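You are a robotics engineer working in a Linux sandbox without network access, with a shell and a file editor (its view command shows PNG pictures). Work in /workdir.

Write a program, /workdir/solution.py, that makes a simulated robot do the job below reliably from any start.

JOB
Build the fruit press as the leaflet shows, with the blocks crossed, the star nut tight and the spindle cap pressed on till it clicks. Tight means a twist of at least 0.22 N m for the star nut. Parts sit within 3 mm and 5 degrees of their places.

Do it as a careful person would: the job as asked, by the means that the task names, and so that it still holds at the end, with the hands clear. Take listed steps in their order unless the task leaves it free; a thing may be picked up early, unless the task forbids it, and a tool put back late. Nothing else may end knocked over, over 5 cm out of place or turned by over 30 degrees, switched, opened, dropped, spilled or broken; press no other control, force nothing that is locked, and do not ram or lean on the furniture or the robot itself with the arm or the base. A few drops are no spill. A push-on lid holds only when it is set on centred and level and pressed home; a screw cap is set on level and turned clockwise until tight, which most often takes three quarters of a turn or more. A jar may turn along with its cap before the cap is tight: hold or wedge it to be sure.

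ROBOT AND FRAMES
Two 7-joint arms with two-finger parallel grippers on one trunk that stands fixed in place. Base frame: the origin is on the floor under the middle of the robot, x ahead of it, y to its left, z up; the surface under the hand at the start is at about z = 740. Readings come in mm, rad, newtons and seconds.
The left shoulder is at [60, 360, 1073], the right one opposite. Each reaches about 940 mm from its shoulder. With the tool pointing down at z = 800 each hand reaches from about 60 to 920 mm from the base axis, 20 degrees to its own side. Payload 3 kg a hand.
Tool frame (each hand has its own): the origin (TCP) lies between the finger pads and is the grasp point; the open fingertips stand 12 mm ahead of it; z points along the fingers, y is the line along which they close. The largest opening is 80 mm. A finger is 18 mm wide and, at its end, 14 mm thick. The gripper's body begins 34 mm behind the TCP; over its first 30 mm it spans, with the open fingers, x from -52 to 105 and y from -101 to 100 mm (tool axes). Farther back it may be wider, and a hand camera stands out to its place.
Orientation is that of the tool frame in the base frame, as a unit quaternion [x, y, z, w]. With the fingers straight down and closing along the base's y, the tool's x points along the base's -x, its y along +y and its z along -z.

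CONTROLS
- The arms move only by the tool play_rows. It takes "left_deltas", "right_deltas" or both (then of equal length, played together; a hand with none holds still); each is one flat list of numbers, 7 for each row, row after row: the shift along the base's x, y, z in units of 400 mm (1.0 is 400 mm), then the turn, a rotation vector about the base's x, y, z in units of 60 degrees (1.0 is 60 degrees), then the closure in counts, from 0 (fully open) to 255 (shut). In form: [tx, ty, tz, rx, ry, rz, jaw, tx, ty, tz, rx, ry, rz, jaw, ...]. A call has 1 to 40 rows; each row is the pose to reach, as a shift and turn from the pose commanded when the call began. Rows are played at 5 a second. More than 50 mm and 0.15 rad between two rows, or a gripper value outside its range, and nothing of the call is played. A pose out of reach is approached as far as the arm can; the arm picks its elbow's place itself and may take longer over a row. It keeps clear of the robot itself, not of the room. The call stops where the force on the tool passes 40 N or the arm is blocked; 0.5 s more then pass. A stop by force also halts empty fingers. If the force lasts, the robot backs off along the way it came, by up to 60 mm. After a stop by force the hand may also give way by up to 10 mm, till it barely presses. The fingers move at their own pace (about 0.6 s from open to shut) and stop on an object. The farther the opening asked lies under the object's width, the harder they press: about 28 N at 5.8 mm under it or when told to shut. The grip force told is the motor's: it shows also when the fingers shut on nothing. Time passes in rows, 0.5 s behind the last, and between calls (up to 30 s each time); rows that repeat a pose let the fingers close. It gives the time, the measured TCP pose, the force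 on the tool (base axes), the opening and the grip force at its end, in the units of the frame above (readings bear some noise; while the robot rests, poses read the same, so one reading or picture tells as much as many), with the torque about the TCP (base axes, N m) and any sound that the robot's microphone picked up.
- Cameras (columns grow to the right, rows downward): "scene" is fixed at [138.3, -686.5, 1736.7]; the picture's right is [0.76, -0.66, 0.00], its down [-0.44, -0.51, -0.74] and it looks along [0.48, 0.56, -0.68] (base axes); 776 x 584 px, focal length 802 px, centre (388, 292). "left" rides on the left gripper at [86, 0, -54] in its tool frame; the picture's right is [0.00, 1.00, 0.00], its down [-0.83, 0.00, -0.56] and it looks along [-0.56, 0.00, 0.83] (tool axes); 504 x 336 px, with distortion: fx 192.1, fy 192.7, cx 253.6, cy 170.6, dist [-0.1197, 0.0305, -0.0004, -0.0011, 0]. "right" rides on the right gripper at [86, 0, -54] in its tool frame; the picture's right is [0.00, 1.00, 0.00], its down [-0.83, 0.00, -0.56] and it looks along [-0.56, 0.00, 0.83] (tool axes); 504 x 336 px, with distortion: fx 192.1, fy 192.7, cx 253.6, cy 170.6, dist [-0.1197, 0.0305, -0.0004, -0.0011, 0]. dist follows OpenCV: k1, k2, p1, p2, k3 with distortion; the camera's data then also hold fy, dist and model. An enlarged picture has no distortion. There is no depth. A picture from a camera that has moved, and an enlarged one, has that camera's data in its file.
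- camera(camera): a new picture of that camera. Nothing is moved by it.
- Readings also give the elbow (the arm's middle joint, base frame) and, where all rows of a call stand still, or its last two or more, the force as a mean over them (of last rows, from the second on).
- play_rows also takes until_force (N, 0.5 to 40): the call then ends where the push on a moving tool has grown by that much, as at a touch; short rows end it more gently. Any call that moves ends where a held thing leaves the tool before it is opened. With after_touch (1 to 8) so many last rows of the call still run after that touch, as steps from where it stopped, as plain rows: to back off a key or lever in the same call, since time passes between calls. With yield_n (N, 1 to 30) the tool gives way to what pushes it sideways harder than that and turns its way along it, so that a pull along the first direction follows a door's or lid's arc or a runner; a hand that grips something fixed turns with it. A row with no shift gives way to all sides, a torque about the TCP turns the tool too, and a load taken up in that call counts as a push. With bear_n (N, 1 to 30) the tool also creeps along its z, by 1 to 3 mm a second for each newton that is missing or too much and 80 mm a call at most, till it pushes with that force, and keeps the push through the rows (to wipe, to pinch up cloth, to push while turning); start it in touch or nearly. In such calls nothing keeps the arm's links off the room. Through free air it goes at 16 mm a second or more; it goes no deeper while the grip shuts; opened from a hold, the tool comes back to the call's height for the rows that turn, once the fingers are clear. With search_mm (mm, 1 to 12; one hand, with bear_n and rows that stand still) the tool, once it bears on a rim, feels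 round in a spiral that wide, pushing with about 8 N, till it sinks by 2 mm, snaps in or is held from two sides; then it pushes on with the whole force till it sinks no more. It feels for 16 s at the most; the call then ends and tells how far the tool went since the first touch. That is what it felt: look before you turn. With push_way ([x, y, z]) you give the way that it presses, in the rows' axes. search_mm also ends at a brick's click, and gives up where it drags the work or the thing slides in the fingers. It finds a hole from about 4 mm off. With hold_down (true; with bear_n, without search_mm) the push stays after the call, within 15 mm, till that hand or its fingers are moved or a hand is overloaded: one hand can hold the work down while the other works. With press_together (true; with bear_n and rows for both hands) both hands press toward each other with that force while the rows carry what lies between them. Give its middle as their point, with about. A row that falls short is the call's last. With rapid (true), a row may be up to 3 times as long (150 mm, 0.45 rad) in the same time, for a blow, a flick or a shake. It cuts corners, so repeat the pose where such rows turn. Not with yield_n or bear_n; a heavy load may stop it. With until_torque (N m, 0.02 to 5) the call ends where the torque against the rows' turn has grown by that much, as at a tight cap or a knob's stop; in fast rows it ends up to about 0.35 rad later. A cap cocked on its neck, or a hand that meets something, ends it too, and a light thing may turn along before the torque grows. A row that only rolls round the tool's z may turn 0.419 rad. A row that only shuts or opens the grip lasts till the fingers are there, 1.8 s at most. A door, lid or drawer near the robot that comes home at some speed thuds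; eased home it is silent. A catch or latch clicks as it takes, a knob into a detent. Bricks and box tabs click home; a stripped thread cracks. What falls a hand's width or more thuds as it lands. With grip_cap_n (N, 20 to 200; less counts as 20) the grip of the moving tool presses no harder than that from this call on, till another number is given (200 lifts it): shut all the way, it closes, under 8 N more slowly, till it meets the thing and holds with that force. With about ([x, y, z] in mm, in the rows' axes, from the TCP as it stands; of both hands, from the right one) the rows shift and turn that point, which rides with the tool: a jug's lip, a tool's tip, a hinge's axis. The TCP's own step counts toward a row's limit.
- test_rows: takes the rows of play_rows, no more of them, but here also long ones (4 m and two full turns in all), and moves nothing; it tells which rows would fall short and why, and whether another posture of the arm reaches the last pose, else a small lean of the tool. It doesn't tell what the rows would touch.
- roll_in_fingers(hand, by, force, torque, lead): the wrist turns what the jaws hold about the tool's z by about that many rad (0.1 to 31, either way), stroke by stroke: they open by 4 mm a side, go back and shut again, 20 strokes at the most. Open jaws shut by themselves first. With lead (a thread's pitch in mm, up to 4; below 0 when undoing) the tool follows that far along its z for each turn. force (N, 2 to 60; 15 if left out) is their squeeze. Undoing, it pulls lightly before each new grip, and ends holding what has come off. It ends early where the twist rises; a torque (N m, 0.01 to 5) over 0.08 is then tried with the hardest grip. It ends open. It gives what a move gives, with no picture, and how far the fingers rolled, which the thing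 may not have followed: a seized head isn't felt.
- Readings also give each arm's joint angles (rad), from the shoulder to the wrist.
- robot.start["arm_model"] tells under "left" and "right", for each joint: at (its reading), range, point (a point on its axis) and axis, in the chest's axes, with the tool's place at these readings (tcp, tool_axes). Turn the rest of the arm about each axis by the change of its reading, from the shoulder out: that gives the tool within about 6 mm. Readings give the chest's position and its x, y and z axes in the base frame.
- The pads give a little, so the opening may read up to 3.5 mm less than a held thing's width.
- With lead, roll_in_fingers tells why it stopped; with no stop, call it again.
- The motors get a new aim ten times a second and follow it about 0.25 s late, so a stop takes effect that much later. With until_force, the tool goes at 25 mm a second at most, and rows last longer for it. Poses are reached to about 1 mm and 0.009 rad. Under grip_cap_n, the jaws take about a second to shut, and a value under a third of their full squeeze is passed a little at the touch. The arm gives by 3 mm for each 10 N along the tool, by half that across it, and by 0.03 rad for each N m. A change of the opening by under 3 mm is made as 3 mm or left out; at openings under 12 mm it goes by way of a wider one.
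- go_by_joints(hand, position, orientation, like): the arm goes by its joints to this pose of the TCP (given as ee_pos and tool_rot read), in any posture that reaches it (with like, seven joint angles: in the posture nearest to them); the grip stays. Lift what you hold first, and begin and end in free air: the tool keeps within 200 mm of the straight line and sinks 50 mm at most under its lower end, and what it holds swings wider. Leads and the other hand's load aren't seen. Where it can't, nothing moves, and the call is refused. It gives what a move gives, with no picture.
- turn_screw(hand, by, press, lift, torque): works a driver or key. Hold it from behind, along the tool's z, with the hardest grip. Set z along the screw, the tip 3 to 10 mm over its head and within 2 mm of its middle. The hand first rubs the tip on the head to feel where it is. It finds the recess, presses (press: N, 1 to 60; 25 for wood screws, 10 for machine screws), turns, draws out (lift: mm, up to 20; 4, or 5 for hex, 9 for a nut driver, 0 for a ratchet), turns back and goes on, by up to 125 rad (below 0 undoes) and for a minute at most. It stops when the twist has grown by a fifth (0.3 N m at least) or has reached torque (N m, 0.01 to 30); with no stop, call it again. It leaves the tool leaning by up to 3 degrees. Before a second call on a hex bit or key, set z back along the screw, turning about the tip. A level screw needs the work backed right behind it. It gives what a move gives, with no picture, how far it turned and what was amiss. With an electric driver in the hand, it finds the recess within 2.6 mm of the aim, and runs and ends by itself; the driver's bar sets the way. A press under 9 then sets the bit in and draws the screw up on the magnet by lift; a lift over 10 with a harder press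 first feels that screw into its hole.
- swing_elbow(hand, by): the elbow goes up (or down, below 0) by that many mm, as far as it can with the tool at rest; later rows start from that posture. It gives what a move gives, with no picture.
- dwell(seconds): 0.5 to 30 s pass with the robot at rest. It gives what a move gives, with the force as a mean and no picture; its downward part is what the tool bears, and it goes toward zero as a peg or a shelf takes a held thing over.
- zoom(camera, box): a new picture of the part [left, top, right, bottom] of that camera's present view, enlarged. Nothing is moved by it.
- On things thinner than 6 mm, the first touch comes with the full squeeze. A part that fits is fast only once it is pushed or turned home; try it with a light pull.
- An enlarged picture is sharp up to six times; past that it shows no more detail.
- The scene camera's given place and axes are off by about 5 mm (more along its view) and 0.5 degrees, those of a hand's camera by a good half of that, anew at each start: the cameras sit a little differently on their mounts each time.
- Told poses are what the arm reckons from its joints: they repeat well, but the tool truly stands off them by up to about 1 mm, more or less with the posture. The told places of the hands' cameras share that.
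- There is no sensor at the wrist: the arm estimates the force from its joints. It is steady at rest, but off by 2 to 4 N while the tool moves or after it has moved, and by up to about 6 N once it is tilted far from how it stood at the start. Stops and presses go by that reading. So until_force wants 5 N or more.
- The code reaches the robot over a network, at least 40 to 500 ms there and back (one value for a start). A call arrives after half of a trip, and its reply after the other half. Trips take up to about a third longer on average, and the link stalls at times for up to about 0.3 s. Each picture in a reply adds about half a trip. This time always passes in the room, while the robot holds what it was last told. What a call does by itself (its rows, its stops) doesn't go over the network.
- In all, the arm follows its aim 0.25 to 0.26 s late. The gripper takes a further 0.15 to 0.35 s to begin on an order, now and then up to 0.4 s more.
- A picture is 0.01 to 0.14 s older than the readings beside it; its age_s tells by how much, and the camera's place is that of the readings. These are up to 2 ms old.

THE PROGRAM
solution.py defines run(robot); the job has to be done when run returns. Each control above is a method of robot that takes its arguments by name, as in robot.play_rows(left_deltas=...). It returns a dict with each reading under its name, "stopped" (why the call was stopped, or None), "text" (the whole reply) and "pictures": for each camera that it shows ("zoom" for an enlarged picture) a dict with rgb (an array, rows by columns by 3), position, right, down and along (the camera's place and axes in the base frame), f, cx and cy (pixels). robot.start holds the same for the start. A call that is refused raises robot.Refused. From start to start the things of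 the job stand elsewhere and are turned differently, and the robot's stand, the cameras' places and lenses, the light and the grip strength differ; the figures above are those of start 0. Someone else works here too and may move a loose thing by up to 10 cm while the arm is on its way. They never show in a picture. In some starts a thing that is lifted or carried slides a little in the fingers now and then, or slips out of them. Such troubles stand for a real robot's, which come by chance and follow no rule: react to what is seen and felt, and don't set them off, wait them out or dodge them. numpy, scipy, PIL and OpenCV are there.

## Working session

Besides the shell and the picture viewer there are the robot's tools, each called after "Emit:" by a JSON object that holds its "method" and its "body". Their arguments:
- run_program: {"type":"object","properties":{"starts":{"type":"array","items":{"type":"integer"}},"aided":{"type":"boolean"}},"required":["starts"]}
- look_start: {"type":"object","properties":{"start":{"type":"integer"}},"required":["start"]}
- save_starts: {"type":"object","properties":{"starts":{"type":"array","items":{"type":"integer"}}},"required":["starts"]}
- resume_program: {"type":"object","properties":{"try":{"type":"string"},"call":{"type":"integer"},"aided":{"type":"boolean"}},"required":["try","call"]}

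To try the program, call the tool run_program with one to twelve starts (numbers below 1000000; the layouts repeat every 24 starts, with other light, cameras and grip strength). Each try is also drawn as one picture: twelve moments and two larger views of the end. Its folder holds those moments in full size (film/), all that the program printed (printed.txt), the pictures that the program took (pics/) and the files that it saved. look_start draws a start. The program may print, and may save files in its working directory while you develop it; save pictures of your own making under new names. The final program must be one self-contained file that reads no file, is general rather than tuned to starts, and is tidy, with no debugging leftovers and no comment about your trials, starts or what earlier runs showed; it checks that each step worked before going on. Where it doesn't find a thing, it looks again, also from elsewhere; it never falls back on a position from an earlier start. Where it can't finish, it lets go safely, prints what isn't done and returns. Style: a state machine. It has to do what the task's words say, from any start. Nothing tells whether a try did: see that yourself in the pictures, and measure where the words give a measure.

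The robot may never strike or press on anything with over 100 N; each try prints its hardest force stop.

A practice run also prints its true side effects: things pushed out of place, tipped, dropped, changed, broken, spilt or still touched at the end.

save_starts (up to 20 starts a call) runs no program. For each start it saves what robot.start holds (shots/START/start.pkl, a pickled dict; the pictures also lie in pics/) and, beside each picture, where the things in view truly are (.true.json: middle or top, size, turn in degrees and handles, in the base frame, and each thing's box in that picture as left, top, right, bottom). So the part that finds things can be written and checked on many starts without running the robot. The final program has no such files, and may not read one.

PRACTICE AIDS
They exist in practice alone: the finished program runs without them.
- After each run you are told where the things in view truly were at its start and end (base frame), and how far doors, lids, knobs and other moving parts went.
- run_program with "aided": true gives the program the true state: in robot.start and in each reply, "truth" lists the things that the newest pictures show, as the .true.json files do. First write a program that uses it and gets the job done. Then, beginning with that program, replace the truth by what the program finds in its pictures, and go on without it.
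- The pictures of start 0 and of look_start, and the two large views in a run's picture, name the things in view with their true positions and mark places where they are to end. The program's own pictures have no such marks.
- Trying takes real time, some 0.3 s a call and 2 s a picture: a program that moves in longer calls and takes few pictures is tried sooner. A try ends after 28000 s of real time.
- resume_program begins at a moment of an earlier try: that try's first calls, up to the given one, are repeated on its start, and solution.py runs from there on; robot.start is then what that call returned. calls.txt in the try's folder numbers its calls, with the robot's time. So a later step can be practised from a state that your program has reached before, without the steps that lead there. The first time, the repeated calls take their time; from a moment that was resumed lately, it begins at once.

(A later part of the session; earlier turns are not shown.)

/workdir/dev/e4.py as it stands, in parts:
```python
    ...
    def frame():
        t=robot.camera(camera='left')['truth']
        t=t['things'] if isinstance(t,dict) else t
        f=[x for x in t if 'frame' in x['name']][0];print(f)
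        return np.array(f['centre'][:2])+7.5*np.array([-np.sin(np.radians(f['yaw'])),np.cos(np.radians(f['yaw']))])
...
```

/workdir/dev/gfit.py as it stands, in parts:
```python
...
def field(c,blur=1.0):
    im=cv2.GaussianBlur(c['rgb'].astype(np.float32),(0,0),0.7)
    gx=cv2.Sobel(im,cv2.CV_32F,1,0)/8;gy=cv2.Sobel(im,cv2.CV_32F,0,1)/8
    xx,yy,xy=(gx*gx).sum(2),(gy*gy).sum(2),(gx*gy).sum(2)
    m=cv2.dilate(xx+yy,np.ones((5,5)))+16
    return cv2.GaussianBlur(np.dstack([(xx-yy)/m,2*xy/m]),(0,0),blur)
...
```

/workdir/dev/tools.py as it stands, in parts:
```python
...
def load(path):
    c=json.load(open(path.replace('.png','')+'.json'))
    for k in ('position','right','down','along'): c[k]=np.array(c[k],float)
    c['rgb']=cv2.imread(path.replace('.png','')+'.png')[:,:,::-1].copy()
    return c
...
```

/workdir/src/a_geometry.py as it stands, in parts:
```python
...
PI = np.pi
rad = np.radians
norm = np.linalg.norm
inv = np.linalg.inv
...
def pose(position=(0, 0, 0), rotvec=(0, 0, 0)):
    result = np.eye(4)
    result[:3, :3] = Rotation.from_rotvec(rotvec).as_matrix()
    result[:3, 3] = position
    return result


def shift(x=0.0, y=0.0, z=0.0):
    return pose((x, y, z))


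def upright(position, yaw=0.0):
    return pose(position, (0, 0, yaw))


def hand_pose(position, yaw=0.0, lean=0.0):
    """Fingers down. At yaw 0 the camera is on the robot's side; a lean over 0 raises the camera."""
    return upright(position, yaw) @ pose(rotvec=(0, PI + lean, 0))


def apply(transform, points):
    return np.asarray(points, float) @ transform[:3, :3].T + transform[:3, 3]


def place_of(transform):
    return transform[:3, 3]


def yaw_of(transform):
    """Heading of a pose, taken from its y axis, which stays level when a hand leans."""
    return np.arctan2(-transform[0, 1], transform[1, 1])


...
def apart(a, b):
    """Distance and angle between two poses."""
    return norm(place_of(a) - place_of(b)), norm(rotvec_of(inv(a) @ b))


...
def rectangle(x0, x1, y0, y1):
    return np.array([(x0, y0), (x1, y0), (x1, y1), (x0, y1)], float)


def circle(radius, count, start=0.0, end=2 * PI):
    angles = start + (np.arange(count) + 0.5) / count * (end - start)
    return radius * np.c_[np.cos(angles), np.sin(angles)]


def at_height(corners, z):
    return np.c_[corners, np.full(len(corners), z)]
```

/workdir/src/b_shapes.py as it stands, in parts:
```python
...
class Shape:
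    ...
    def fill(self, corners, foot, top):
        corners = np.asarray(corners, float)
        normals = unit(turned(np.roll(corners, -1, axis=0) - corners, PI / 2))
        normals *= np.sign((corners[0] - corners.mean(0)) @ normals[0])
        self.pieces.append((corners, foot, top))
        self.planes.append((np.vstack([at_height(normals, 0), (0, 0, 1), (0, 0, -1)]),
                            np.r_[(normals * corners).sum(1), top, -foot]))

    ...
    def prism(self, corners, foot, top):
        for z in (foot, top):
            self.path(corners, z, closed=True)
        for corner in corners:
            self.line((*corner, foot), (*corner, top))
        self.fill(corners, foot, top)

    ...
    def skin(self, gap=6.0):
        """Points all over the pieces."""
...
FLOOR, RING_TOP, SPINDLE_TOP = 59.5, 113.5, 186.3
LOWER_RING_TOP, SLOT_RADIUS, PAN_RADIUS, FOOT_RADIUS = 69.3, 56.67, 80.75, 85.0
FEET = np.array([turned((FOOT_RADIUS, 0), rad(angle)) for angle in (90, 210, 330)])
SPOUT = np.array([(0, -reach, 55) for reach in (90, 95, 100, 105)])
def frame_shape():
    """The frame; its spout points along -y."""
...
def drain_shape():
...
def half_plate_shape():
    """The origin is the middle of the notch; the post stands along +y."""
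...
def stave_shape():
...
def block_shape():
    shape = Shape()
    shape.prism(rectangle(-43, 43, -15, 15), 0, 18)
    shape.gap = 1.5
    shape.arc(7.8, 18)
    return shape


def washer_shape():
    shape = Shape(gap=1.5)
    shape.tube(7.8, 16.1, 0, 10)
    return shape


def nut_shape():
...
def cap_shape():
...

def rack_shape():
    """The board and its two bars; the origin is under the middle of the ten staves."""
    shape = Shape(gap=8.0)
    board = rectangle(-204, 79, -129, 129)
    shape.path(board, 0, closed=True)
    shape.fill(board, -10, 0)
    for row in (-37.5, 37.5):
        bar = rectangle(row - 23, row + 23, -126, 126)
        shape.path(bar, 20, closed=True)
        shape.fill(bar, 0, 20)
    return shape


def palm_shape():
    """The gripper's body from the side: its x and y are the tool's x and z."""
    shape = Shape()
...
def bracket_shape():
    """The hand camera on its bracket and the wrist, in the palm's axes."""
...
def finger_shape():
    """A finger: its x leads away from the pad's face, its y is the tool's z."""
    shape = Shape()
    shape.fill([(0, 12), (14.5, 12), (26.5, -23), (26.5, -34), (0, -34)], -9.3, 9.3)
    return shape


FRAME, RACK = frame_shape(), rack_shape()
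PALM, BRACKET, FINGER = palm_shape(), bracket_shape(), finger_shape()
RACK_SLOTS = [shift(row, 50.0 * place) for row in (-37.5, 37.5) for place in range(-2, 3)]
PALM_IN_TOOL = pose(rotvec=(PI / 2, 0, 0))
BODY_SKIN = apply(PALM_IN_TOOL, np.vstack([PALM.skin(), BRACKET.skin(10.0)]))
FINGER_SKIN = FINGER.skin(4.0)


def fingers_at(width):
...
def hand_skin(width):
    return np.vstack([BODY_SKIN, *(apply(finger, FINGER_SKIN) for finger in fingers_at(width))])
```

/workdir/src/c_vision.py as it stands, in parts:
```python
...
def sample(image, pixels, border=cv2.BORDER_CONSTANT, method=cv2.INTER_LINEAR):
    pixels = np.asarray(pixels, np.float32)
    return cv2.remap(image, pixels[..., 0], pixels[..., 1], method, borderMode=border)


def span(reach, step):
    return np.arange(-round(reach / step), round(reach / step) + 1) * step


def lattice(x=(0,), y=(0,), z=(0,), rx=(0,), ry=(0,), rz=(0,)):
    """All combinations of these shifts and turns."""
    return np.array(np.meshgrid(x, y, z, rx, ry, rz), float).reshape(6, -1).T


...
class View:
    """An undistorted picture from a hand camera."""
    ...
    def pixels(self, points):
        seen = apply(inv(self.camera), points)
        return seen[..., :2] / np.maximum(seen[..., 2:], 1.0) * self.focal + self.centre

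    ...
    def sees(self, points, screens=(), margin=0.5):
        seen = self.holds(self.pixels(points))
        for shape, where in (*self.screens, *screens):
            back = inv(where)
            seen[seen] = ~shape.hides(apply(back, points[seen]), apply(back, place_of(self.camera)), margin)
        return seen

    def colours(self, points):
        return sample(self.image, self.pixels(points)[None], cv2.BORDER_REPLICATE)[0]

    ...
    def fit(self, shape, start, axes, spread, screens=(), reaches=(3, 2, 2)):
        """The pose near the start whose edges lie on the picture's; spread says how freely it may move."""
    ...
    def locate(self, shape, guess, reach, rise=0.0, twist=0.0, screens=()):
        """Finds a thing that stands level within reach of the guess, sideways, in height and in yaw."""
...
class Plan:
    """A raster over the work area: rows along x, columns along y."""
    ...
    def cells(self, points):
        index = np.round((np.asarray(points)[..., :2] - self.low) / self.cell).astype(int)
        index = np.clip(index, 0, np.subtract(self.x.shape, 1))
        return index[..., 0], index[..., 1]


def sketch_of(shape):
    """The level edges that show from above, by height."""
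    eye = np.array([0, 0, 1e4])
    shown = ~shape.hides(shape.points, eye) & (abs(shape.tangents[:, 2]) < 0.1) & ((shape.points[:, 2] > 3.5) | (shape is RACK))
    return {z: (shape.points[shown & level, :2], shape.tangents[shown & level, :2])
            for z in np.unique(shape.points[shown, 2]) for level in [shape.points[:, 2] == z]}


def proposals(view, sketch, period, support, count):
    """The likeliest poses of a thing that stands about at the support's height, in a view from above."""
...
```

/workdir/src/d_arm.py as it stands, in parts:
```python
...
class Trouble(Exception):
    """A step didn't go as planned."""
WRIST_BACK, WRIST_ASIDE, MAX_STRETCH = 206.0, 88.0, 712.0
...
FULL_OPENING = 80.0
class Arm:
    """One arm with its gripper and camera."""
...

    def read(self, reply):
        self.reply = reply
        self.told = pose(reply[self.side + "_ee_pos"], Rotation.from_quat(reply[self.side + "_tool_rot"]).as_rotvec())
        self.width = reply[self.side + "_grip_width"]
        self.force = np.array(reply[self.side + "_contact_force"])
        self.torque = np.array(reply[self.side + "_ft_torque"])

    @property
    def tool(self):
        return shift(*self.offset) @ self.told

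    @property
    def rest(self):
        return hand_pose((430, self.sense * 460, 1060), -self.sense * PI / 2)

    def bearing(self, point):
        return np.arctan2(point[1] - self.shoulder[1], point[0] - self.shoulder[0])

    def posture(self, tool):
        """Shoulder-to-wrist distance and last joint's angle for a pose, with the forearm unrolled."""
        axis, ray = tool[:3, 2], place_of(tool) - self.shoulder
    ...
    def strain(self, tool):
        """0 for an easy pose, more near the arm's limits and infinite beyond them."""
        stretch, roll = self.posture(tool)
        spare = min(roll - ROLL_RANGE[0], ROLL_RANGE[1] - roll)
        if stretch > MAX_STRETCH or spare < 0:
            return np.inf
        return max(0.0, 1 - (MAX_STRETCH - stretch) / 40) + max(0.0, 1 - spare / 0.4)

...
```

```bash
cd /workdir; cat > src/e_parts.py <<'EOF'
# ---------------------------------------------------------------------------------------------
# The parts and the leaflet's steps

@dataclass(eq=False)
class Grip:
    tool: np.ndarray        # the TCP in the part's axes
    width: float            # of the part between the pads
    slack: float            # how much wider the jaws stand open round it
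    cost: float = 0.0
    builds: bool = True     # False for a grip that only serves to set the part aside

    def __post_init__(self):
        self.skin = apply(self.tool, hand_skin(min(self.width + self.slack, FULL_OPENING)))


@dataclass(eq=False)
class Kind:
    name: str
    shape: Shape
    period: float           # the turn after which it looks the same; 0 if it is round
    least: float            # the score that a sighting needs
    grips: list = field(default_factory=list)
    spots: np.ndarray = None        # where its colour shows
    tint: callable = None           # tells from the colours there whether it can be this kind

    def __post_init__(self):
        self.sketch, self.skin = sketch_of(self.shape), self.shape.skin()

    def twins(self, where):
        """All poses that stand for the same place."""
        return [where @ upright((0, 0, 0), turn) for turn in np.arange(0, 2 * PI - 1e-6, self.period or rad(15))]


def redness(colours):
    return (colours[..., 0] - colours[..., 1:].max(-1)) / (colours.sum(-1) + 30)


def is_red(colours):
    return np.median(redness(colours)) > 0.2


def is_brown(colours):
    red, green, blue = np.median(colours, axis=0)
    return red > green > blue and red > 1.15 * blue


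def is_dotted(colours):
    return colours.mean(1).std() > 0.06 * colours.mean() and np.median(redness(colours)) < 0.08


def is_black(colours):
    colour = np.median(colours, axis=0)
    return colour.max() < 85 and np.ptp(colour) < 8 + 0.3 * colour.max()


def low_grips(width, slack, yaw=0.0, ahead=0.0, cost=0.0, builds=True):
    """Grips whose fingertips reach down almost to the part's foot, at several leans."""
    return [Grip(upright((0, 0, 0), yaw) @ hand_pose((ahead, 0, 2 + 12 * np.cos(lean) + 9 * abs(np.sin(lean))), 0, lean),
                 width, slack, cost + extra, builds and lean >= 0)
            for lean, extra in zip(rad([-25, 0, 15, 28, 40]), (0.6, 0.3, 0.0, 0.1, 0.3))]


FRAME_KIND = Kind("frame", FRAME, PI / 5, 0.6,
                  [Grip(hand_pose((0, 0, 165), 0, rad(lean)), 14.1, 30) for lean in (0, 15, 28)])
RACK_KIND = Kind("rack", RACK, 2 * PI, 0.45)
DRAIN = Kind("drain plate", drain_shape(), 0, 0.55, [Grip(hand_pose((3, 0, 20.5), 0, rad(38)), 25, 10)],
             at_height(np.vstack([circle(radius, 20) for radius in (20, 27, 34, 41)]), 4), is_dotted)
HALF_PLATE = Kind("half plate", half_plate_shape(), 2 * PI, 0.7,
                  [Grip(hand_pose((0, 26, 46), PI / 2, rad(15)), 21.2, 5),
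                   *(Grip(hand_pose((0, 30, 42), yaw, rad(lean)), width, 12, builds=False) for lean in (0, 20, 35)
                     for yaw, width in ((0, 27.5), (PI / 2, 21.2), (PI, 27.5), (-PI / 2, 21.2)))],
                  at_height([(30, 8), (-30, 8), (25, 25), (-25, 25)], 11.8), is_brown)
STAVE = Kind("stave", stave_shape(), PI, 0.5, [Grip(hand_pose((3, 0, 77), 0, rad(38)), 8, 8)])
BLOCK = Kind("block", block_shape(), PI, 0.72,
             [Grip(hand_pose((12, 0, 20), 0, rad(25)), 30, 7),
              *(Grip(hand_pose((0, 0, 17), 0, rad(lean)), 30, 12, builds=False) for lean in (0, 35))],
             at_height([(x, y) for x in (-35, -20, 20, 35) for y in (-7, 7)], 18), is_brown)
WASHER = Kind("washer", washer_shape(), 0, 0.76, low_grips(32.2, 12), at_height(circle(12, 12), 10), is_brown)
NUT = Kind("star nut", nut_shape(), PI / 2, 0.66,
           low_grips(57.8, 10) + low_grips(12.4, 10, ahead=27, cost=1.0, builds=False),
           at_height(np.vstack([circle(radius, 4, -PI / 4, 7 * PI / 4) for radius in (11, 17, 23)]), 17), is_red)
CAP = Kind("spindle cap", cap_shape(), 0, 0.72, low_grips(22.2, 12), at_height(circle(6, 8), 15), is_black)


@dataclass(eq=False)
class Step:
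    number: int             # in the leaflet; steps of one number may be taken in any order
    kind: Kind
    seat: np.ndarray        # the part's pose in the frame's axes
    entry: float            # height of the part's foot where the frame begins to guide it
    slide: float = 0.0      # the last bit of the way, which the fingers can't follow


STEPS = [
    Step(2, DRAIN, shift(z=FLOOR), SPINDLE_TOP, slide=31.0),
    *(Step(3, HALF_PLATE, upright((0, 0, FLOOR + 4), yaw), RING_TOP) for yaw in (0, PI)),
    *(Step(4, STAVE, upright((0, 0, FLOOR), angle) @ upright((SLOT_RADIUS, 0, 0), PI / 2), RING_TOP)
      for angle in np.arange(10) * PI / 5),
    Step(5, BLOCK, upright((0, 0, 109.5), PI / 2), SPINDLE_TOP),
    Step(6, BLOCK, shift(z=127.5), SPINDLE_TOP),
    Step(7, WASHER, shift(z=145.5), SPINDLE_TOP),
    Step(8, NUT, shift(z=155.5), SPINDLE_TOP),
    Step(9, CAP, shift(z=175.0), SPINDLE_TOP),
]


@dataclass(eq=False)
class Thing:
    kind: Kind
    pose: np.ndarray


EOF
cat > src/f_bench.py <<'EOF'
# ---------------------------------------------------------------------------------------------
# The bench: what stands where

TABLE, BOARD = 740.0, 750.0
FINE, COARSE = Plan((360, -720), (1060, 760), 1.0), Plan((480, -600), (1000, 640), 2.0)


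def disc(radius):
    return cv2.getStructuringElement(cv2.MORPH_ELLIPSE, (2 * round(radius) + 1,) * 2)


class Relief:
    """How high the given things reach over each spot of the table."""

    MARGINS = (0, 1, 3, 6, 12)

    def __init__(self, things):
        heights = np.full(FINE.x.shape, TABLE, np.float32)
        pieces = [apply(thing.pose, np.vstack([at_height(corners, z) for z in levels]))
                  for thing in things for corners, *levels in thing.kind.shape.pieces]
        for corners in sorted(pieces, key=lambda corners: corners[:, 2].max()):
            outline = np.round(16 * (corners[:, :2] - FINE.low) / FINE.cell)[:, ::-1].astype(np.int32)
            cv2.fillConvexPoly(heights, cv2.convexHull(outline), float(corners[:, 2].max()), shift=4)
        self.grown = {margin: cv2.dilate(heights, disc(margin)) for margin in self.MARGINS}

    def height(self, points, margin=0):
        return self.grown[margin][FINE.cells(points)]

    def overlap(self, points, margin):
        """How far the points have to rise to clear everything that is within the margin sideways."""
        return float((self.height(points, margin) - points[:, 2]).max())

    def crowding(self, points):
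        """0 for points that have room, more for tight ones and infinite for those that touch."""
        for margin, cost in ((12, 0.0), (6, 0.3), (3, 0.8), (1, 2.0), (0, 4.0)):
            if self.overlap(points, margin) < 0:
                return cost
        return np.inf


class Bench:
    """The frame, the rack, the loose parts and the ones built in."""

    def __init__(self):
        self.frame = self.rack = None
        self.loose = []
        self.built = {}                                 # step: pose in the frame's axes
        self.room = np.zeros(COARSE.x.shape)            # how far bare surface extends round each spot

    def press(self):
        return [self.frame, *(Thing(step.kind, self.frame.pose @ seat) for step, seat in self.built.items())]

    def things(self, without=None):
        fixed = (self.press() if self.frame and self.frame is not without else []) + ([self.rack] if self.rack else [])
        return fixed + [thing for thing in self.loose if thing is not without]

    def relief(self, without=None):
        return Relief(self.things(without))

    def screens(self, point, without=None, within=220.0):
        return [(thing.kind.shape, thing.pose) for thing in self.things(without)
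                if norm((place_of(thing.pose) - point)[:2]) < within]

    def lacking(self, kind):
        needed = sum(step.kind is kind and step not in self.built for step in STEPS)
        return needed - sum(thing.kind is kind for thing in self.loose)

    def note_room(self, view):
        """Marks the surface that this view from above shows without any edge."""
        points = COARSE.points(TABLE + 4)
        flat = np.log(sample(view.image, view.pixels(points), cv2.BORDER_REPLICATE) + 25)
        slope = np.hypot(*(norm(cv2.Sobel(flat, cv2.CV_32F, *order), axis=2) for order in ((1, 0), (0, 1)))) / 8
        bare = (slope < 0.07) & view.sees(points.reshape(-1, 3), margin=4).reshape(slope.shape)
        room = COARSE.cell * cv2.distanceTransform(np.pad(bare, 1).astype(np.uint8), cv2.DIST_L2, 5)[1:-1, 1:-1]
        self.room = np.maximum(self.room, room)

    def sightings(self, kind, views, count):
        """Where things of this kind seem to stand, the likeliest first."""
        relief, found = self.relief(), []
        for view in views:
            for guess in proposals(view, kind.sketch, kind.period, TABLE + 5, count):
                support = BOARD if kind is RACK_KIND else max(relief.height(place_of(guess)), TABLE + 2)
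                screens = self.screens(place_of(guess))
                if support > BOARD + 3 or view.sees(apply(guess, kind.shape.points), screens).mean() < 0.6:
                    continue
                sighting = view.locate(kind.shape, guess, 4, 8, 0.08 if kind.period else 0, screens)
                if kind.tint is None or kind.tint(view.colours(apply(sighting.pose, kind.spots))):
                    eye, spot = place_of(view.camera), place_of(sighting.pose)
                    sighting.pose[:3, 3] = eye + (spot - eye) * (support - eye[2]) / (spot[2] - eye[2])
                    found.append(sighting)
        return sorted((sighting for sighting in found if sighting.score >= kind.least), key=lambda s: -s.score)

    def is_vacant(self, thing):
        points = apply(thing.pose, 0.85 * thing.kind.skin)
        return np.mean(self.relief().height(points) > place_of(thing.pose)[2] + 11) < 0.1

    def find_frame(self, views):
        for sighting in self.sightings(FRAME_KIND, views, 2)[:1]:
            def spout_redness(where):
                spout = apply(where, SPOUT)
                seen = [redness(view.colours(spout))[view.sees(spout, [(FRAME, where)], -8)] for view in views]
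                return np.concatenate([*seen, [0.0]]).mean()
            self.frame = Thing(FRAME_KIND, max(FRAME_KIND.twins(sighting.pose), key=spout_redness))

    def find_rack(self, views):
        """Finds the rack with its staves still in it."""
        def merit(where):
            scores = [view.fit(LOADED_RACK, where, shift(*place_of(where)), (5, 5, 5, 1e-5, 1e-5, 0.02)) for view in views]
            return max(scores, key=lambda sighting: sighting.score)
        found = [merit(sighting.pose) for sighting in self.sightings(RACK_KIND, views, 3)]
        for sighting in sorted(found, key=lambda sighting: -sighting.score)[:1]:
            self.rack = Thing(RACK_KIND, upright((*place_of(sighting.pose)[:2], BOARD), yaw_of(sighting.pose)))
            self.loose += [Thing(STAVE, self.rack.pose @ slot) for slot in RACK_SLOTS]

    def find_parts(self, views):
        for kind in (DRAIN, HALF_PLATE, BLOCK, NUT, WASHER, CAP):
            for sighting in self.sightings(kind, views, 6) if self.lacking(kind) else ():
                thing = Thing(kind, sighting.pose)
                if self.lacking(kind) and self.is_vacant(thing):
                    self.loose.append(thing)


EOF
python - <<'EOF'
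import re
s=open('/workdir/src/b_shapes.py').read()
s=s.replace('''def rack_shape():
    """The board and its two bars; the origin is under the middle of the ten staves."""
''','''RACK_SLOTS = [shift(row, 50.0 * place) for row in (-37.5, 37.5) for place in range(-2, 3)]


def rack_shape(loaded=False):
    """The board and its two bars; the origin is under the middle of the ten staves."""
''').replace('''        shape.fill(bar, 0, 20)
    return shape
''','''        shape.fill(bar, 0, 20)
    shape.gap = 4.0
    for slot in RACK_SLOTS if loaded else ():
        shape.prism(rectangle(-14, 14, -4, 4) + place_of(slot)[:2], 20, 80)
    return shape
''').replace('FRAME, RACK = frame_shape(), rack_shape()','FRAME, RACK, LOADED_RACK = frame_shape(), rack_shape(), rack_shape(loaded=True)').replace('''PALM, BRACKET, FINGER = palm_shape(), bracket_shape(), finger_shape()
RACK_SLOTS = [shift(row, 50.0 * place) for row in (-37.5, 37.5) for place in range(-2, 3)]
''','''PALM, BRACKET, FINGER = palm_shape(), bracket_shape(), finger_shape()
''')
open('/workdir/src/b_shapes.py','w').write(s)
EOF
cat > dev/lib.py <<'EOF'
import pickle,sys,time,glob,os
for _f in sorted(glob.glob('/workdir/src/*.py')): exec(compile(open(_f).read(),_f,'exec'))
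np.set_printoptions(suppress=True,linewidth=200,precision=2)
def P(T): return '(%.1f %.1f %.1f y%.1f)'%(*place_of(T),np.degrees(yaw_of(T)))
EOF
cat > dev/v5.py <<'EOF'
exec(open('/workdir/dev/lib.py').read())
ims=[]
for s in (0,1,3,9):
    L=pickle.load(open(f'/workdir/runs/012_start{s}/log.pkl','rb'));t=time.time()
    V=[View(p,np.eye(4),80) for _,p in L]
    b=Bench()
    for v in V: b.note_room(v)
    W=[V[i] for i in (0,1,4,5)]
    b.find_frame(W);b.find_rack(W[:2]);b.find_parts(W);b.find_parts(V[2:4])
    print(s,time.time()-t,[(x.kind.name,P(x.pose)) for x in b.things() if x.kind is not STAVE])
    im=np.vstack([np.hstack([sample(V[i].image,V[i].pixels(COARSE.points(744)))[:,c] for i,c in ((5,slice(0,170)),(4,slice(170,300)),(1,slice(300,430)),(0,slice(430,None)))])[::-1,::-1,::-1],
       cv2.applyColorMap(np.clip(b.room*4,0,255).astype(np.uint8),cv2.COLORMAP_JET)[::-1,::-1]])
    ims.append(im)
    pickle.dump([(x.kind.name,x.pose) for x in b.things()]+[b.room],open(f'/workdir/dev/bench{s}.pkl','wb'))
cv2.imwrite('/workdir/dev/m.png',np.vstack([np.hstack(ims[:2]),np.hstack(ims[2:])]))
EOF
export OMP_NUM_THREADS=1 OPENBLAS_NUM_THREADS=1; python dev/v5.py
```

```text
0 9.60770845413208 [('frame', '(750.6 89.1 742.0 y-82.7)'), ('rack', '(782.4 388.8 750.0 y0.4)'), ('drain plate', '(800.3 -113.0 742.0 y0.0)'), ('half plate', '(725.8 -240.7 742.0 y-90.0)'), ('half plate', '(806.6 -240.8 742.0 y-89.6)'), ('block', '(700.3 -119.1 742.0 y90.0)'), ('block', '(634.8 -119.0 742.0 y90.1)'), ('star nut', '(887.4 526.6 742.0 y68.5)'), ('washer', '(703.7 563.3 742.0 y0.0)')]
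1 9.386715650558472 [('frame', '(743.1 120.5 742.0 y-65.7)'), ('rack', '(766.9 389.0 750.0 y-3.1)'), ('drain plate', '(802.3 -104.2 742.0 y0.0)'), ('half plate', '(733.0 -234.9 742.0 y-87.0)'), ('half plate', '(814.0 -233.6 742.0 y-87.2)'), ('block', '(701.9 -109.9 742.0 y92.5)'), ('block', '(636.3 -112.5 742.0 y92.5)'), ('spindle cap', '(863.2 479.7 742.0 y0.0)')]
3 9.826830387115479 [('frame', '(730.4 -49.8 742.0 y-92.0)'), ('rack', '(783.1 240.6 750.0 y0.3)'), ('drain plate', '(806.9 -256.0 742.0 y0.0)'), ('half plate', '(723.9 -378.2 742.0 y-94.1)'), ('half plate', '(805.4 -382.6 742.0 y-93.8)'), ('block', '(641.8 -244.8 742.0 y86.2)'), ('block', '(708.1 -248.4 742.0 y86.0)'), ('star nut', '(889.1 366.1 742.0 y18.3)'), ('washer', '(558.9 -17.9 742.0 y0.0)'), ('spindle cap', '(547.3 230.4 742.0 y-0.0)')]
9 10.302908420562744 [('frame', '(738.9 -49.5 742.0 y-92.0)'), ('rack', '(782.6 235.9 750.0 y-0.1)'), ('drain plate', '(807.6 -270.0 742.0 y-0.0)'), ('half plate', '(813.2 -398.6 742.0 y-90.4)'), ('half plate', '(732.1 -398.0 742.0 y-90.5)'), ('block', '(641.8 -268.0 742.0 y90.0)'), ('block', '(706.9 -268.0 742.0 y89.8)'), ('star nut', '(902.2 83.1 742.0 y38.6)'), ('washer', '(904.8 315.1 742.0 y-0.0)'), ('spindle cap', '(676.6 81.0 742.0 y-0.0)')][ WARN:0@39.523] global loadsave.cpp:1063 imwrite_ Unsupported depth image for selected encoder is fallbacked to CV_8U.
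```

View /workdir/dev/m.png

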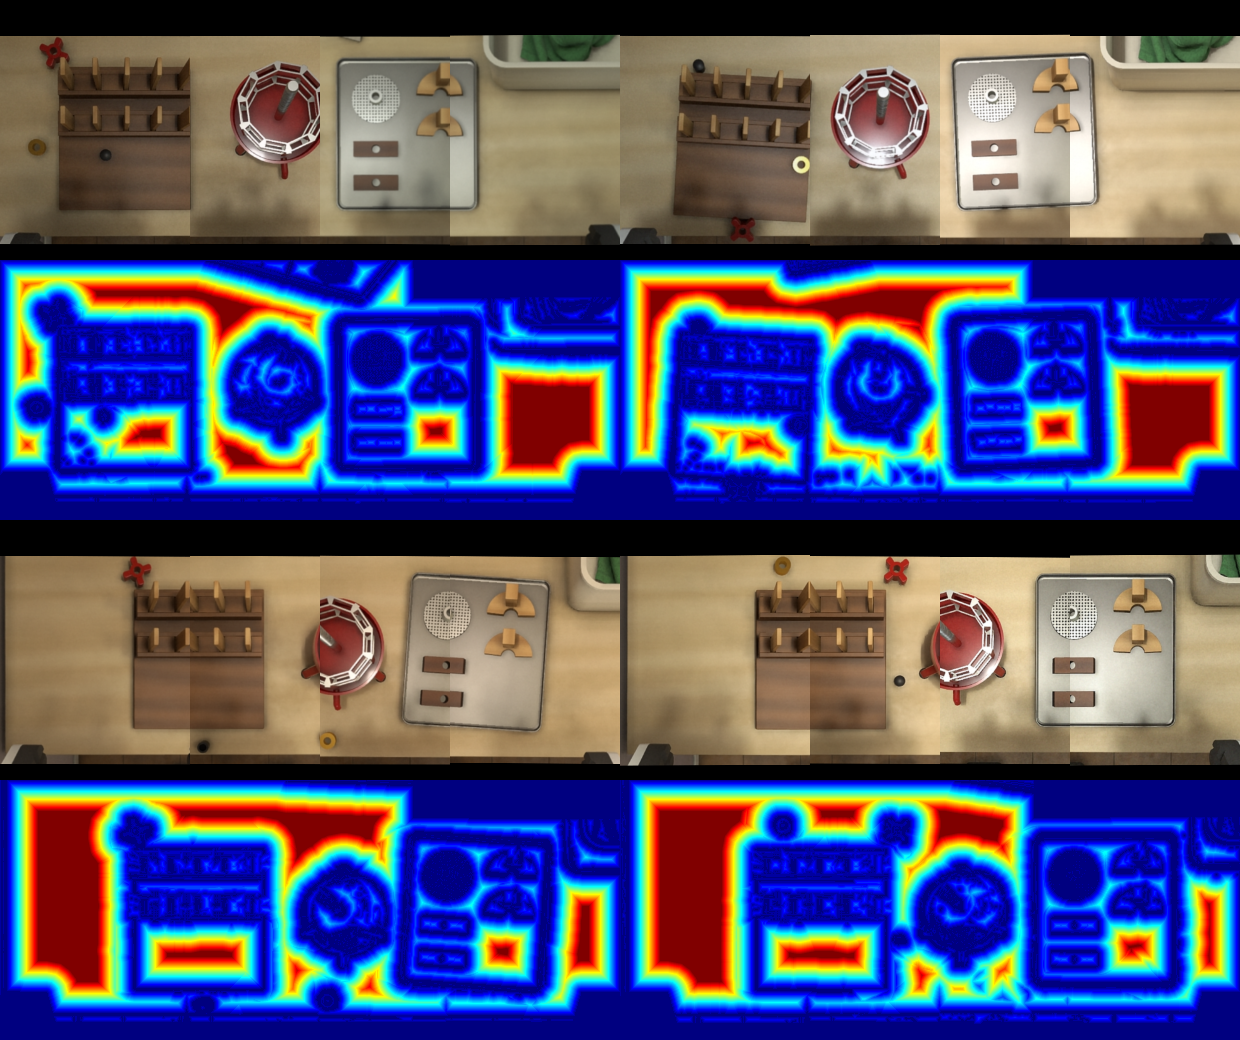

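```bash
cd /workdir; cat > dev/t.py <<'EOF'
exec(open('/workdir/dev/lib.py').read())
L=pickle.load(open(f'/workdir/runs/012_start1/log.pkl','rb'))
v=View(L[0][1],np.eye(4),80)
print(v.image.shape,v.focal)
ims=[]
for p in ((540,398,750),(670,278,755),(863,480,750)):
    c=v.pixels(np.array(p,float)).astype(int)
    im=np.pad(L[0][1]['rgb'],((60,60),(60,60),(0,0)))[c[1]:c[1]+120,c[0]:c[0]+120,::-1]
    ims.append(cv2.resize(im,None,fx=3,fy=3,interpolation=cv2.INTER_CUBIC))
cv2.imwrite('/workdir/dev/m.png',np.hstack(ims))
EOF
python dev/t.py
```

```text
(332, 504, 3) 315.6
```

View /workdir/dev/m.png

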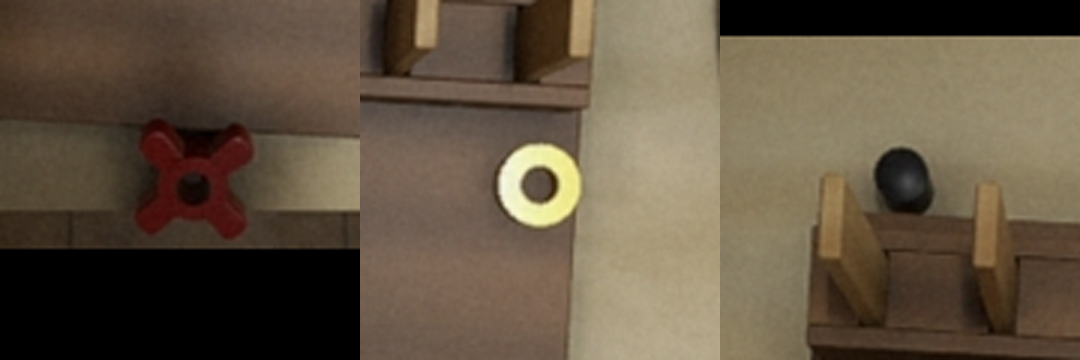

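```bash
cd /workdir; python - <<'EOF'
s=open('/workdir/src/b_shapes.py').read()
s=s.replace("    shape.fill(board, -10, 0)\n","    shape.pieces.append((board, -10, 0))\n")
open('/workdir/src/b_shapes.py','w').write(s)
s=open('/workdir/src/e_parts.py').read()
s=s.replace('''def is_brown(colours):
    red, green, blue = np.median(colours, axis=0)
    return red > green > blue and red > 1.15 * blue
''','''def is_warm(colours):
    red, green, blue = np.median(colours, axis=0)
    return red > 1.15 * blue and red > 0.9 * green and green > 0.9 * blue
''').replace('is_brown','is_warm')
open('/workdir/src/e_parts.py','w').write(s)
s=open('/workdir/src/f_bench.py').read()
s=s.replace("slope < 0.07","slope < 0.13")
open('/workdir/src/f_bench.py','w').write(s)
EOF
export OMP_NUM_THREADS=1 OPENBLAS_NUM_THREADS=1; sed -i 's/np.hstack(ims\[2:\])\]))/np.hstack(ims[2:])]).astype(np.uint8))/; s/ims.append(im)/ims.append(im[260:])/' dev/v5.py; python dev/v5.py
```

```text
0 11.16947054862976 [('frame', '(750.6 89.1 742.0 y-82.7)'), ('rack', '(782.4 388.8 750.0 y0.4)'), ('drain plate', '(800.3 -113.0 742.0 y0.0)'), ('half plate', '(725.8 -240.7 742.0 y-90.0)'), ('half plate', '(806.6 -240.8 742.0 y-89.6)'), ('block', '(700.3 -119.1 742.0 y90.0)'), ('block', '(634.8 -119.0 742.0 y90.1)'), ('star nut', '(887.4 526.6 742.0 y68.5)'), ('washer', '(703.7 563.3 742.0 y0.0)'), ('spindle cap', '(687.5 426.3 750.0 y-0.0)')]
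1 10.483601570129395 [('frame', '(743.1 120.5 742.0 y-65.7)'), ('rack', '(766.9 389.0 750.0 y-3.1)'), ('drain plate', '(802.3 -104.2 742.0 y0.0)'), ('half plate', '(733.0 -234.9 742.0 y-87.0)'), ('half plate', '(814.0 -233.6 742.0 y-87.2)'), ('block', '(701.9 -109.9 742.0 y92.5)'), ('block', '(636.3 -112.5 742.0 y92.5)'), ('washer', '(669.7 284.7 750.0 y0.0)'), ('spindle cap', '(863.4 479.7 742.0 y-0.0)')]
3 9.862250328063965 [('frame', '(730.4 -49.8 742.0 y-92.0)'), ('rack', '(783.1 240.6 750.0 y0.3)'), ('drain plate', '(806.9 -256.0 742.0 y0.0)'), ('half plate', '(723.9 -378.2 742.0 y-94.1)'), ('half plate', '(805.4 -382.6 742.0 y-93.8)'), ('block', '(641.8 -244.8 742.0 y86.2)'), ('block', '(708.1 -248.4 742.0 y86.0)'), ('star nut', '(889.1 366.0 742.0 y18.4)'), ('washer', '(558.9 -17.9 742.0 y0.0)'), ('spindle cap', '(547.3 230.4 742.0 y-0.0)')]
9 9.902774810791016 [('frame', '(738.9 -49.5 742.0 y-92.0)'), ('rack', '(782.6 235.9 750.0 y-0.1)'), ('drain plate', '(807.6 -270.0 742.0 y-0.0)'), ('half plate', '(813.2 -398.6 742.0 y-90.4)'), ('half plate', '(732.1 -398.0 742.0 y-90.5)'), ('block', '(641.8 -268.0 742.0 y90.0)'), ('block', '(706.9 -268.0 742.0 y89.8)'), ('star nut', '(902.2 83.1 742.0 y38.6)'), ('washer', '(904.8 315.1 742.0 y-0.0)'), ('spindle cap', '(676.6 81.0 742.0 y-0.0)')]
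```

View /workdir/dev/m.png

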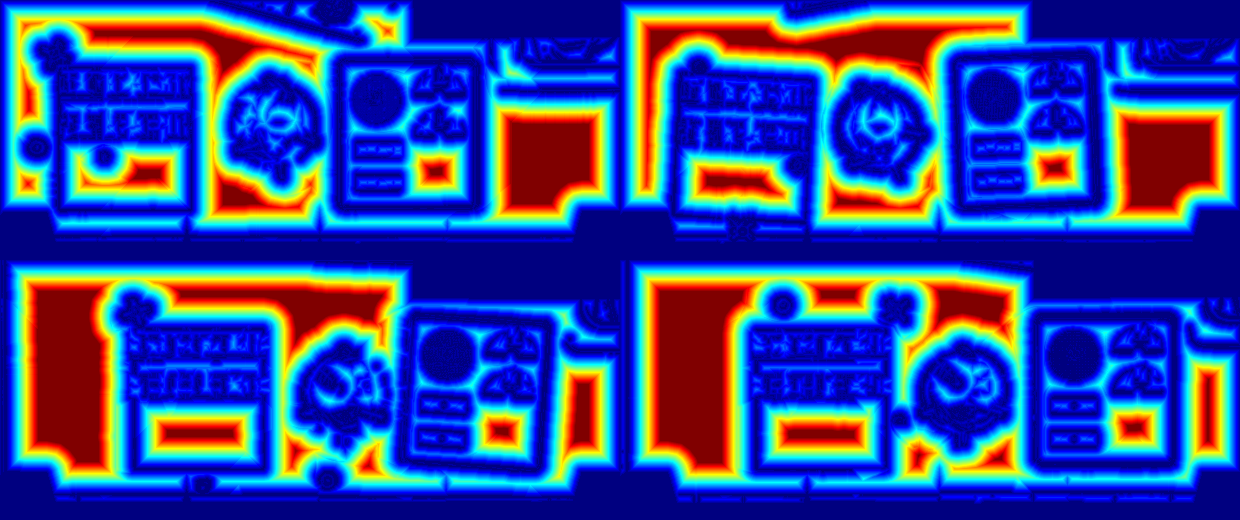

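```bash
cd /workdir; cat > src/g_plan.py <<'EOF'
# ---------------------------------------------------------------------------------------------
# Planning

HOVER = 60.0


@dataclass
class Hold:
    """A way to have a hand on a thing at some place."""
    cost: float
    arm: Arm
    grip: Grip
    pose: np.ndarray        # the twin of the thing's pose that the grip refers to


@dataclass
class Job:
    """One thing to be carried to one place."""
    thing: Thing
    arm: Arm
    grip: Grip
    grasp: np.ndarray       # the TCP in the thing's axes
    target: np.ndarray      # the thing's pose at the end; in the frame's axes if it is built in
    step: Step = None
    cost: float = 0.0

    @classmethod
    def joining(cls, thing, take, leave, step=None, axes=np.eye(4)):
        turn = inv(thing.pose) @ take.pose
        return cls(thing, take.arm, take.grip, turn @ take.grip.tool, inv(axes) @ leave.pose @ inv(turn), step,
                   take.cost + leave.cost + take.grip.cost)


def cheapest(options):
    return min((option for option in options if option and option.cost < np.inf),
               key=lambda option: option.cost, default=None)


def hold_at(arm, grip, twins, relief, low=0.0, high=HOVER):
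    """The easiest of the twins for this grip, with the hand between these two lifts."""
    best = None
    for twin in twins:
        tool = twin @ grip.tool
        cost = max(arm.strain(shift(z=lift) @ tool) for lift in (low, high)) + 0.02 * abs(arm.posture(tool)[1] + PI / 2)
        if cost < (best.cost if best else np.inf):
            best = cheapest([best, Hold(cost + relief.crowding(apply(twin, grip.skin) + (0, 0, low)), arm, grip, twin)])
    return best


class Planner:
    """Chooses hands, grips and places."""

    def __init__(self, bench, arms):
        self.bench, self.arms = bench, arms

    def holds(self, kind, where, relief, grips, low=0.0, high=HOVER):
        twins = kind.twins(where)
        found = (hold_at(arm, grip, twins, relief, low, high) for arm in self.arms for grip in grips)
        return sorted(filter(None, found), key=lambda hold: hold.cost + hold.grip.cost)

    def takes(self, thing):
        return self.holds(thing.kind, thing.pose, self.bench.relief(without=thing), thing.kind.grips)

    def seatings(self, step, frame, relief):
        grips = [grip for grip in step.kind.grips if grip.builds]
        return self.holds(step.kind, frame @ step.seat, relief, grips, step.slide, step.entry - step.seat[2, 3] + 20)

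    def next_job(self):
        """Builds in a part of the first open step, or else sets one where that can be done."""
        bench = self.bench
        steps = [step for step in STEPS if step not in bench.built]
        relief = bench.relief()
        seatings = {step: self.seatings(step, bench.frame.pose, relief) for step in steps if step.number == steps[0].number}
        takes = {thing: self.takes(thing) for thing in bench.loose if thing.kind is steps[0].kind}
        job = cheapest(Job.joining(thing, take, leave, step, bench.frame.pose)
                       for step in seatings for leave in seatings[step] for thing in takes for take in takes[thing]
                       if take.arm is leave.arm and take.grip is leave.grip)
        if job is None or job.cost > 4.5:
            aside = cheapest(self.set_aside(thing, takes[thing], sum(seatings.values(), [])) for thing in takes)
            job = aside if aside and (job is None or aside.cost + 3 < job.cost) else job
        if job is None:
            raise Trouble(f"no hand can bring a {steps[0].kind.name} to its place")
        return job

    def bare_spots(self, thing, away_from):
        """Places on the work surface with room for the thing."""
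        bench, relief = self.bench, self.bench.relief()
        radius = np.ptp(thing.kind.skin[:, :2], axis=0).max() / 2
        spots = COARSE.points(TABLE + 2)[::10, ::10][bench.room[::10, ::10] > radius + 8]
        known = np.array([place_of(other.pose) for other in bench.things()])
        spots = spots[(spots[:, 0] > bench.front + radius) & (spots[:, 0] < known[:, 0].mean())
                      & (spots[:, 1] > known[:, 1].min() - 20) & (spots[:, 1] < known[:, 1].max())]
        spots[:, 2] = np.maximum(relief.height(spots), spots[:, 2])
        around = at_height(np.vstack([circle(share * radius, 12) for share in (0.4, 1.0)]), 1.0)
        return [spot for spot in spots if spot[2] <= BOARD and relief.overlap(spot + around, 12) < 0
                and norm((spot - away_from)[:2]) > 170]

    def set_aside(self, thing, takes, seatings, frame=None):
        """A job that leaves the thing where a grip of the seatings can take it."""
        frame = self.bench.frame.pose if frame is None else frame
        kind, jobs = thing.kind, []
        relief = Relief([*self.bench.things(without=thing), Thing(FRAME_KIND, frame)])
        later = list({(hold.arm, hold.grip): hold for hold in seatings[::-1]}.values())[-3:]
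        for spot in self.bare_spots(thing, place_of(frame)):
            for yaw in np.arange(0, kind.period or 0.1, rad(30)):
                twins = kind.twins(upright(spot, yaw))[::1 if kind.period else 2]
                again = cheapest(hold_at(hold.arm, hold.grip, twins, relief) for hold in later)
                for take in takes[:3] if again else ():
                    leave = hold_at(take.arm, take.grip, twins, relief)
                    if leave:
                        jobs.append(Job.joining(thing, take, leave))
                        jobs[-1].cost += (again.cost + norm(spot - place_of(thing.pose)) / 1000
                                          + 20 / self.bench.room[COARSE.cells(spot)])
        return cheapest(jobs)

    def frame_place(self):
        """Where the frame should stand for both arms to reach all of it."""
        bench, best = self.bench, (np.inf, self.bench.frame.pose)
        here, board = bench.frame.pose, Relief([bench.rack])
        carriers = {kind: min(self.arms, key=lambda arm: sum(norm(place_of(thing.pose) - arm.shoulder)
                                                             for thing in bench.loose if thing.kind is kind))
                    for kind in (HALF_PLATE, STAVE, BLOCK)}
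        for dx, dy, _, _, _, turn in lattice(-np.arange(0, 221, 20), span(36, 12), rz=span(rad(60), rad(12))):
            where = shift(dx, dy) @ here @ upright((0, 0, 0), turn)
            feet = apply(where, at_height(FEET, 0))
            under_pan = norm((feet - place_of(here))[:, :2], axis=1) < PAN_RADIUS + 5
            room = np.where(under_pan, 30, bench.room[COARSE.cells(feet)])
            if room.min() < 16 or feet[:, 0].min() < bench.front + 10 or board.height(feet, 12).max() > TABLE:
                continue
            stretches = [min(arm.posture(twin @ step.kind.grips[0].tool)[0] for twin in step.kind.twins(where @ step.seat))
                         for step in STEPS if (arm := carriers.get(step.kind))]
            cost = max(max(stretches), MAX_STRETCH - 35) + np.hypot(dx, dy) / 25 + 6 * abs(turn) - min(room.min(), 30) / 4
            best = min(best, (cost, where), key=lambda option: option[0])
        return best[1]

    def arranging_job(self, goal):
        """Clears the frame's new place of small parts, then carries the frame there; None once it is there."""
        bench, frame = self.bench, self.bench.frame
        distance, angle = apart(frame.pose, goal)
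        if distance < 15 and angle < rad(8):
            return None
        for thing in bench.loose:
            if thing.kind in (WASHER, NUT, CAP) and norm((place_of(thing.pose) - place_of(goal))[:2]) < 150:
                step = next(step for step in STEPS if step.kind is thing.kind)
                job = self.set_aside(thing, self.takes(thing), self.seatings(step, goal, Relief([])), goal)
                if job:
                    return job
        relief, jobs = bench.relief(without=frame), []
        for arm in self.arms:
            for grip in FRAME_KIND.grips:
                for twin in FRAME_KIND.twins(frame.pose):
                    holds = [hold_at(arm, grip, [end], relief) for end in (twin, goal @ inv(frame.pose) @ twin)]
                    if all(holds):
                        jobs.append(Job.joining(frame, *holds))
                        jobs[-1].cost += 0.0 if arm.calibrated else 0.5
        return cheapest(jobs)


EOF
python - <<'EOF'
s=open('/workdir/src/f_bench.py').read()
s=s.replace('''    def press(self):''','''    @property
    def front(self):
        """How near to the robot the table is known to come."""
        return apply(self.rack.pose, RACK.bounds)[:, 0].min() - 10

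    def press(self):''')
open('/workdir/src/f_bench.py','w').write(s)
EOF
cat > dev/p1.py <<'EOF'
exec(open('/workdir/dev/lib.py').read())
class Rb: pass
rb=Rb();rb.start=pickle.load(open(glob.glob('/workdir/shots/*/start.pkl')[0],'rb'))
K={k.name:k for k in (FRAME_KIND,RACK_KIND,DRAIN,HALF_PLATE,STAVE,BLOCK,WASHER,NUT,CAP)}
for s in map(int,sys.argv[1:]):
    d=pickle.load(open(f'/workdir/dev/bench{s}.pkl','rb'))
    b=Bench();b.room=d[-1];T=[Thing(K[n],p) for n,p in d[:-1]];b.frame,b.rack,b.loose=T[0],T[1],T[2:]
    if b.lacking(NUT): b.loose.append(Thing(NUT,upright((543,400,742),.75)))
    arms=[Arm(rb,'left'),Arm(rb,'right')];pl=Planner(b,arms);t=time.time()
    goal=pl.frame_place();print('START',s,P(b.frame.pose),P(goal),'%.1fs'%(time.time()-t))
    while len(b.built)<len(STEPS):
        t=time.time()
        try: j=pl.arranging_job(goal) or pl.next_job()
        except Trouble as e: print(e);break
        g=j.thing.kind.grips.index(j.grip)
        if j.thing.kind is not STAVE or j.cost>2: print('  ',j.thing.kind.name,j.arm.side,g,P(j.thing.pose),'->','seat' if j.step else P(j.target),'cost %.1f %.1fs'%(j.cost,time.time()-t))
        if j.step: b.loose.remove(j.thing);b.built[j.step]=j.target
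        else: j.thing.pose=j.target
EOF
export OMP_NUM_THREADS=1 OPENBLAS_NUM_THREADS=1; python dev/p1.py 0 1 3 9
```

```text
START 0 (750.6 89.1 742.0 y-82.7) (650.6 65.1 742.0 y-118.7) 0.2s
   frame left 2 (750.6 89.1 742.0 y-82.7) -> (650.6 65.1 742.0 y-118.7) cost 0.5 0.1s
   drain plate right 0 (800.3 -113.0 742.0 y0.0) -> seat cost 0.8 0.1s
   half plate right 0 (725.8 -240.7 742.0 y-90.0) -> seat cost 4.1 0.1s
   half plate right 12 (806.6 -240.8 742.0 y-89.6) -> (660.0 -240.0 742.0 y-150.0) cost 0.5 0.2s
   half plate right 0 (660.0 -240.0 742.0 y-150.0) -> seat cost 4.3 0.1s
   block right 0 (700.3 -119.1 742.0 y90.0) -> seat cost 1.1 0.1s
   block right 0 (634.8 -119.0 742.0 y90.1) -> seat cost 1.6 0.1s
   washer left 2 (703.7 563.3 742.0 y0.0) -> seat cost 0.0 0.1s
   star nut left 0 (887.4 526.6 742.0 y68.5) -> (640.0 360.0 750.0 y0.0) cost 2.9 0.3s
   star nut left 2 (640.0 360.0 750.0 y0.0) -> seat cost 0.0 0.1s
   spindle cap left 2 (687.5 426.3 750.0 y-0.0) -> seat cost 0.3 0.2s
START 1 (743.1 120.5 742.0 y-65.7) (603.1 84.5 742.0 y-89.7) 0.3s
   frame left 2 (743.1 120.5 742.0 y-65.7) -> (603.1 84.5 742.0 y-89.7) cost 0.5 0.1s
   drain plate right 0 (802.3 -104.2 742.0 y0.0) -> seat cost 0.8 0.1s
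   half plate right 0 (733.0 -234.9 742.0 y-87.0) -> seat cost 2.3 0.1s
   half plate right 12 (814.0 -233.6 742.0 y-87.2) -> (660.0 -240.0 742.0 y-150.0) cost 0.5 0.2s
   half plate right 0 (660.0 -240.0 742.0 y-150.0) -> seat cost 2.4 0.1s
   block right 0 (701.9 -109.9 742.0 y92.5) -> seat cost 0.8 0.1s
   block right 0 (636.3 -112.5 742.0 y92.5) -> seat cost 0.8 0.1s
   washer left 2 (669.7 284.7 750.0 y0.0) -> seat cost 0.0 0.1s
   star nut left 8 (543.0 400.0 742.0 y43.0) -> (620.0 340.0 750.0 y60.0) cost 1.5 0.3s
   star nut left 2 (620.0 340.0 750.0 y60.0) -> seat cost 0.0 0.1s
   spindle cap left 3 (863.4 479.7 742.0 y-0.0) -> seat cost 1.4 0.1s
START 3 (730.4 -49.8 742.0 y-92.0) (650.4 -49.8 742.0 y-92.0) 0.2s
   washer left 2 (558.9 -17.9 742.0 y0.0) -> (660.0 180.0 750.0 y-0.0) cost 0.6 0.9s
   frame right 2 (730.4 -49.8 742.0 y-92.0) -> (650.4 -49.8 742.0 y-92.0) cost 0.5 0.1s
   drain plate right 0 (806.9 -256.0 742.0 y0.0) -> seat cost 0.8 0.1s
   half plate right 0 (723.9 -378.2 742.0 y-94.1) -> seat cost 2.1 0.1s
   half plate right 12 (805.4 -382.6 742.0 y-93.8) -> (660.0 -360.0 742.0 y-150.0) cost 0.5 0.2s
   half plate right 0 (660.0 -360.0 742.0 y-150.0) -> seat cost 4.1 0.1s
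   block right 0 (708.1 -248.4 742.0 y86.0) -> seat cost 1.1 0.1s
   block right 0 (641.8 -244.8 742.0 y86.2) -> seat cost 0.3 0.1s
   washer left 2 (660.0 180.0 750.0 y-0.0) -> seat cost 0.0 0.1s
   star nut left 3 (889.1 366.0 742.0 y18.4) -> seat cost 0.3 0.1s
   spindle cap right 2 (547.3 230.4 742.0 y-0.0) -> seat cost 0.3 0.2s
START 9 (738.9 -49.5 742.0 y-92.0) (658.9 -49.5 742.0 y-92.0) 0.2s
   spindle cap left 1 (676.6 81.0 742.0 y-0.0) -> (640.0 180.0 750.0 y60.0) cost 0.8 0.9s
   frame right 2 (738.9 -49.5 742.0 y-92.0) -> (658.9 -49.5 742.0 y-92.0) cost 0.5 0.1s
   drain plate right 0 (807.6 -270.0 742.0 y-0.0) -> seat cost 0.8 0.1s
   half plate right 0 (732.1 -398.0 742.0 y-90.5) -> seat cost 2.1 0.1s
   half plate right 12 (813.2 -398.6 742.0 y-90.4) -> (660.0 -380.0 742.0 y-150.0) cost 0.5 0.2s
   half plate right 0 (660.0 -380.0 742.0 y-150.0) -> seat cost 4.1 0.1s
   block right 0 (706.9 -268.0 742.0 y89.8) -> seat cost 1.1 0.2s
   block right 0 (641.8 -268.0 742.0 y90.0) -> seat cost 0.3 0.1s
   washer left 3 (904.8 315.1 742.0 y-0.0) -> seat cost 0.7 0.1s
no hand can bring a star nut to its place
```

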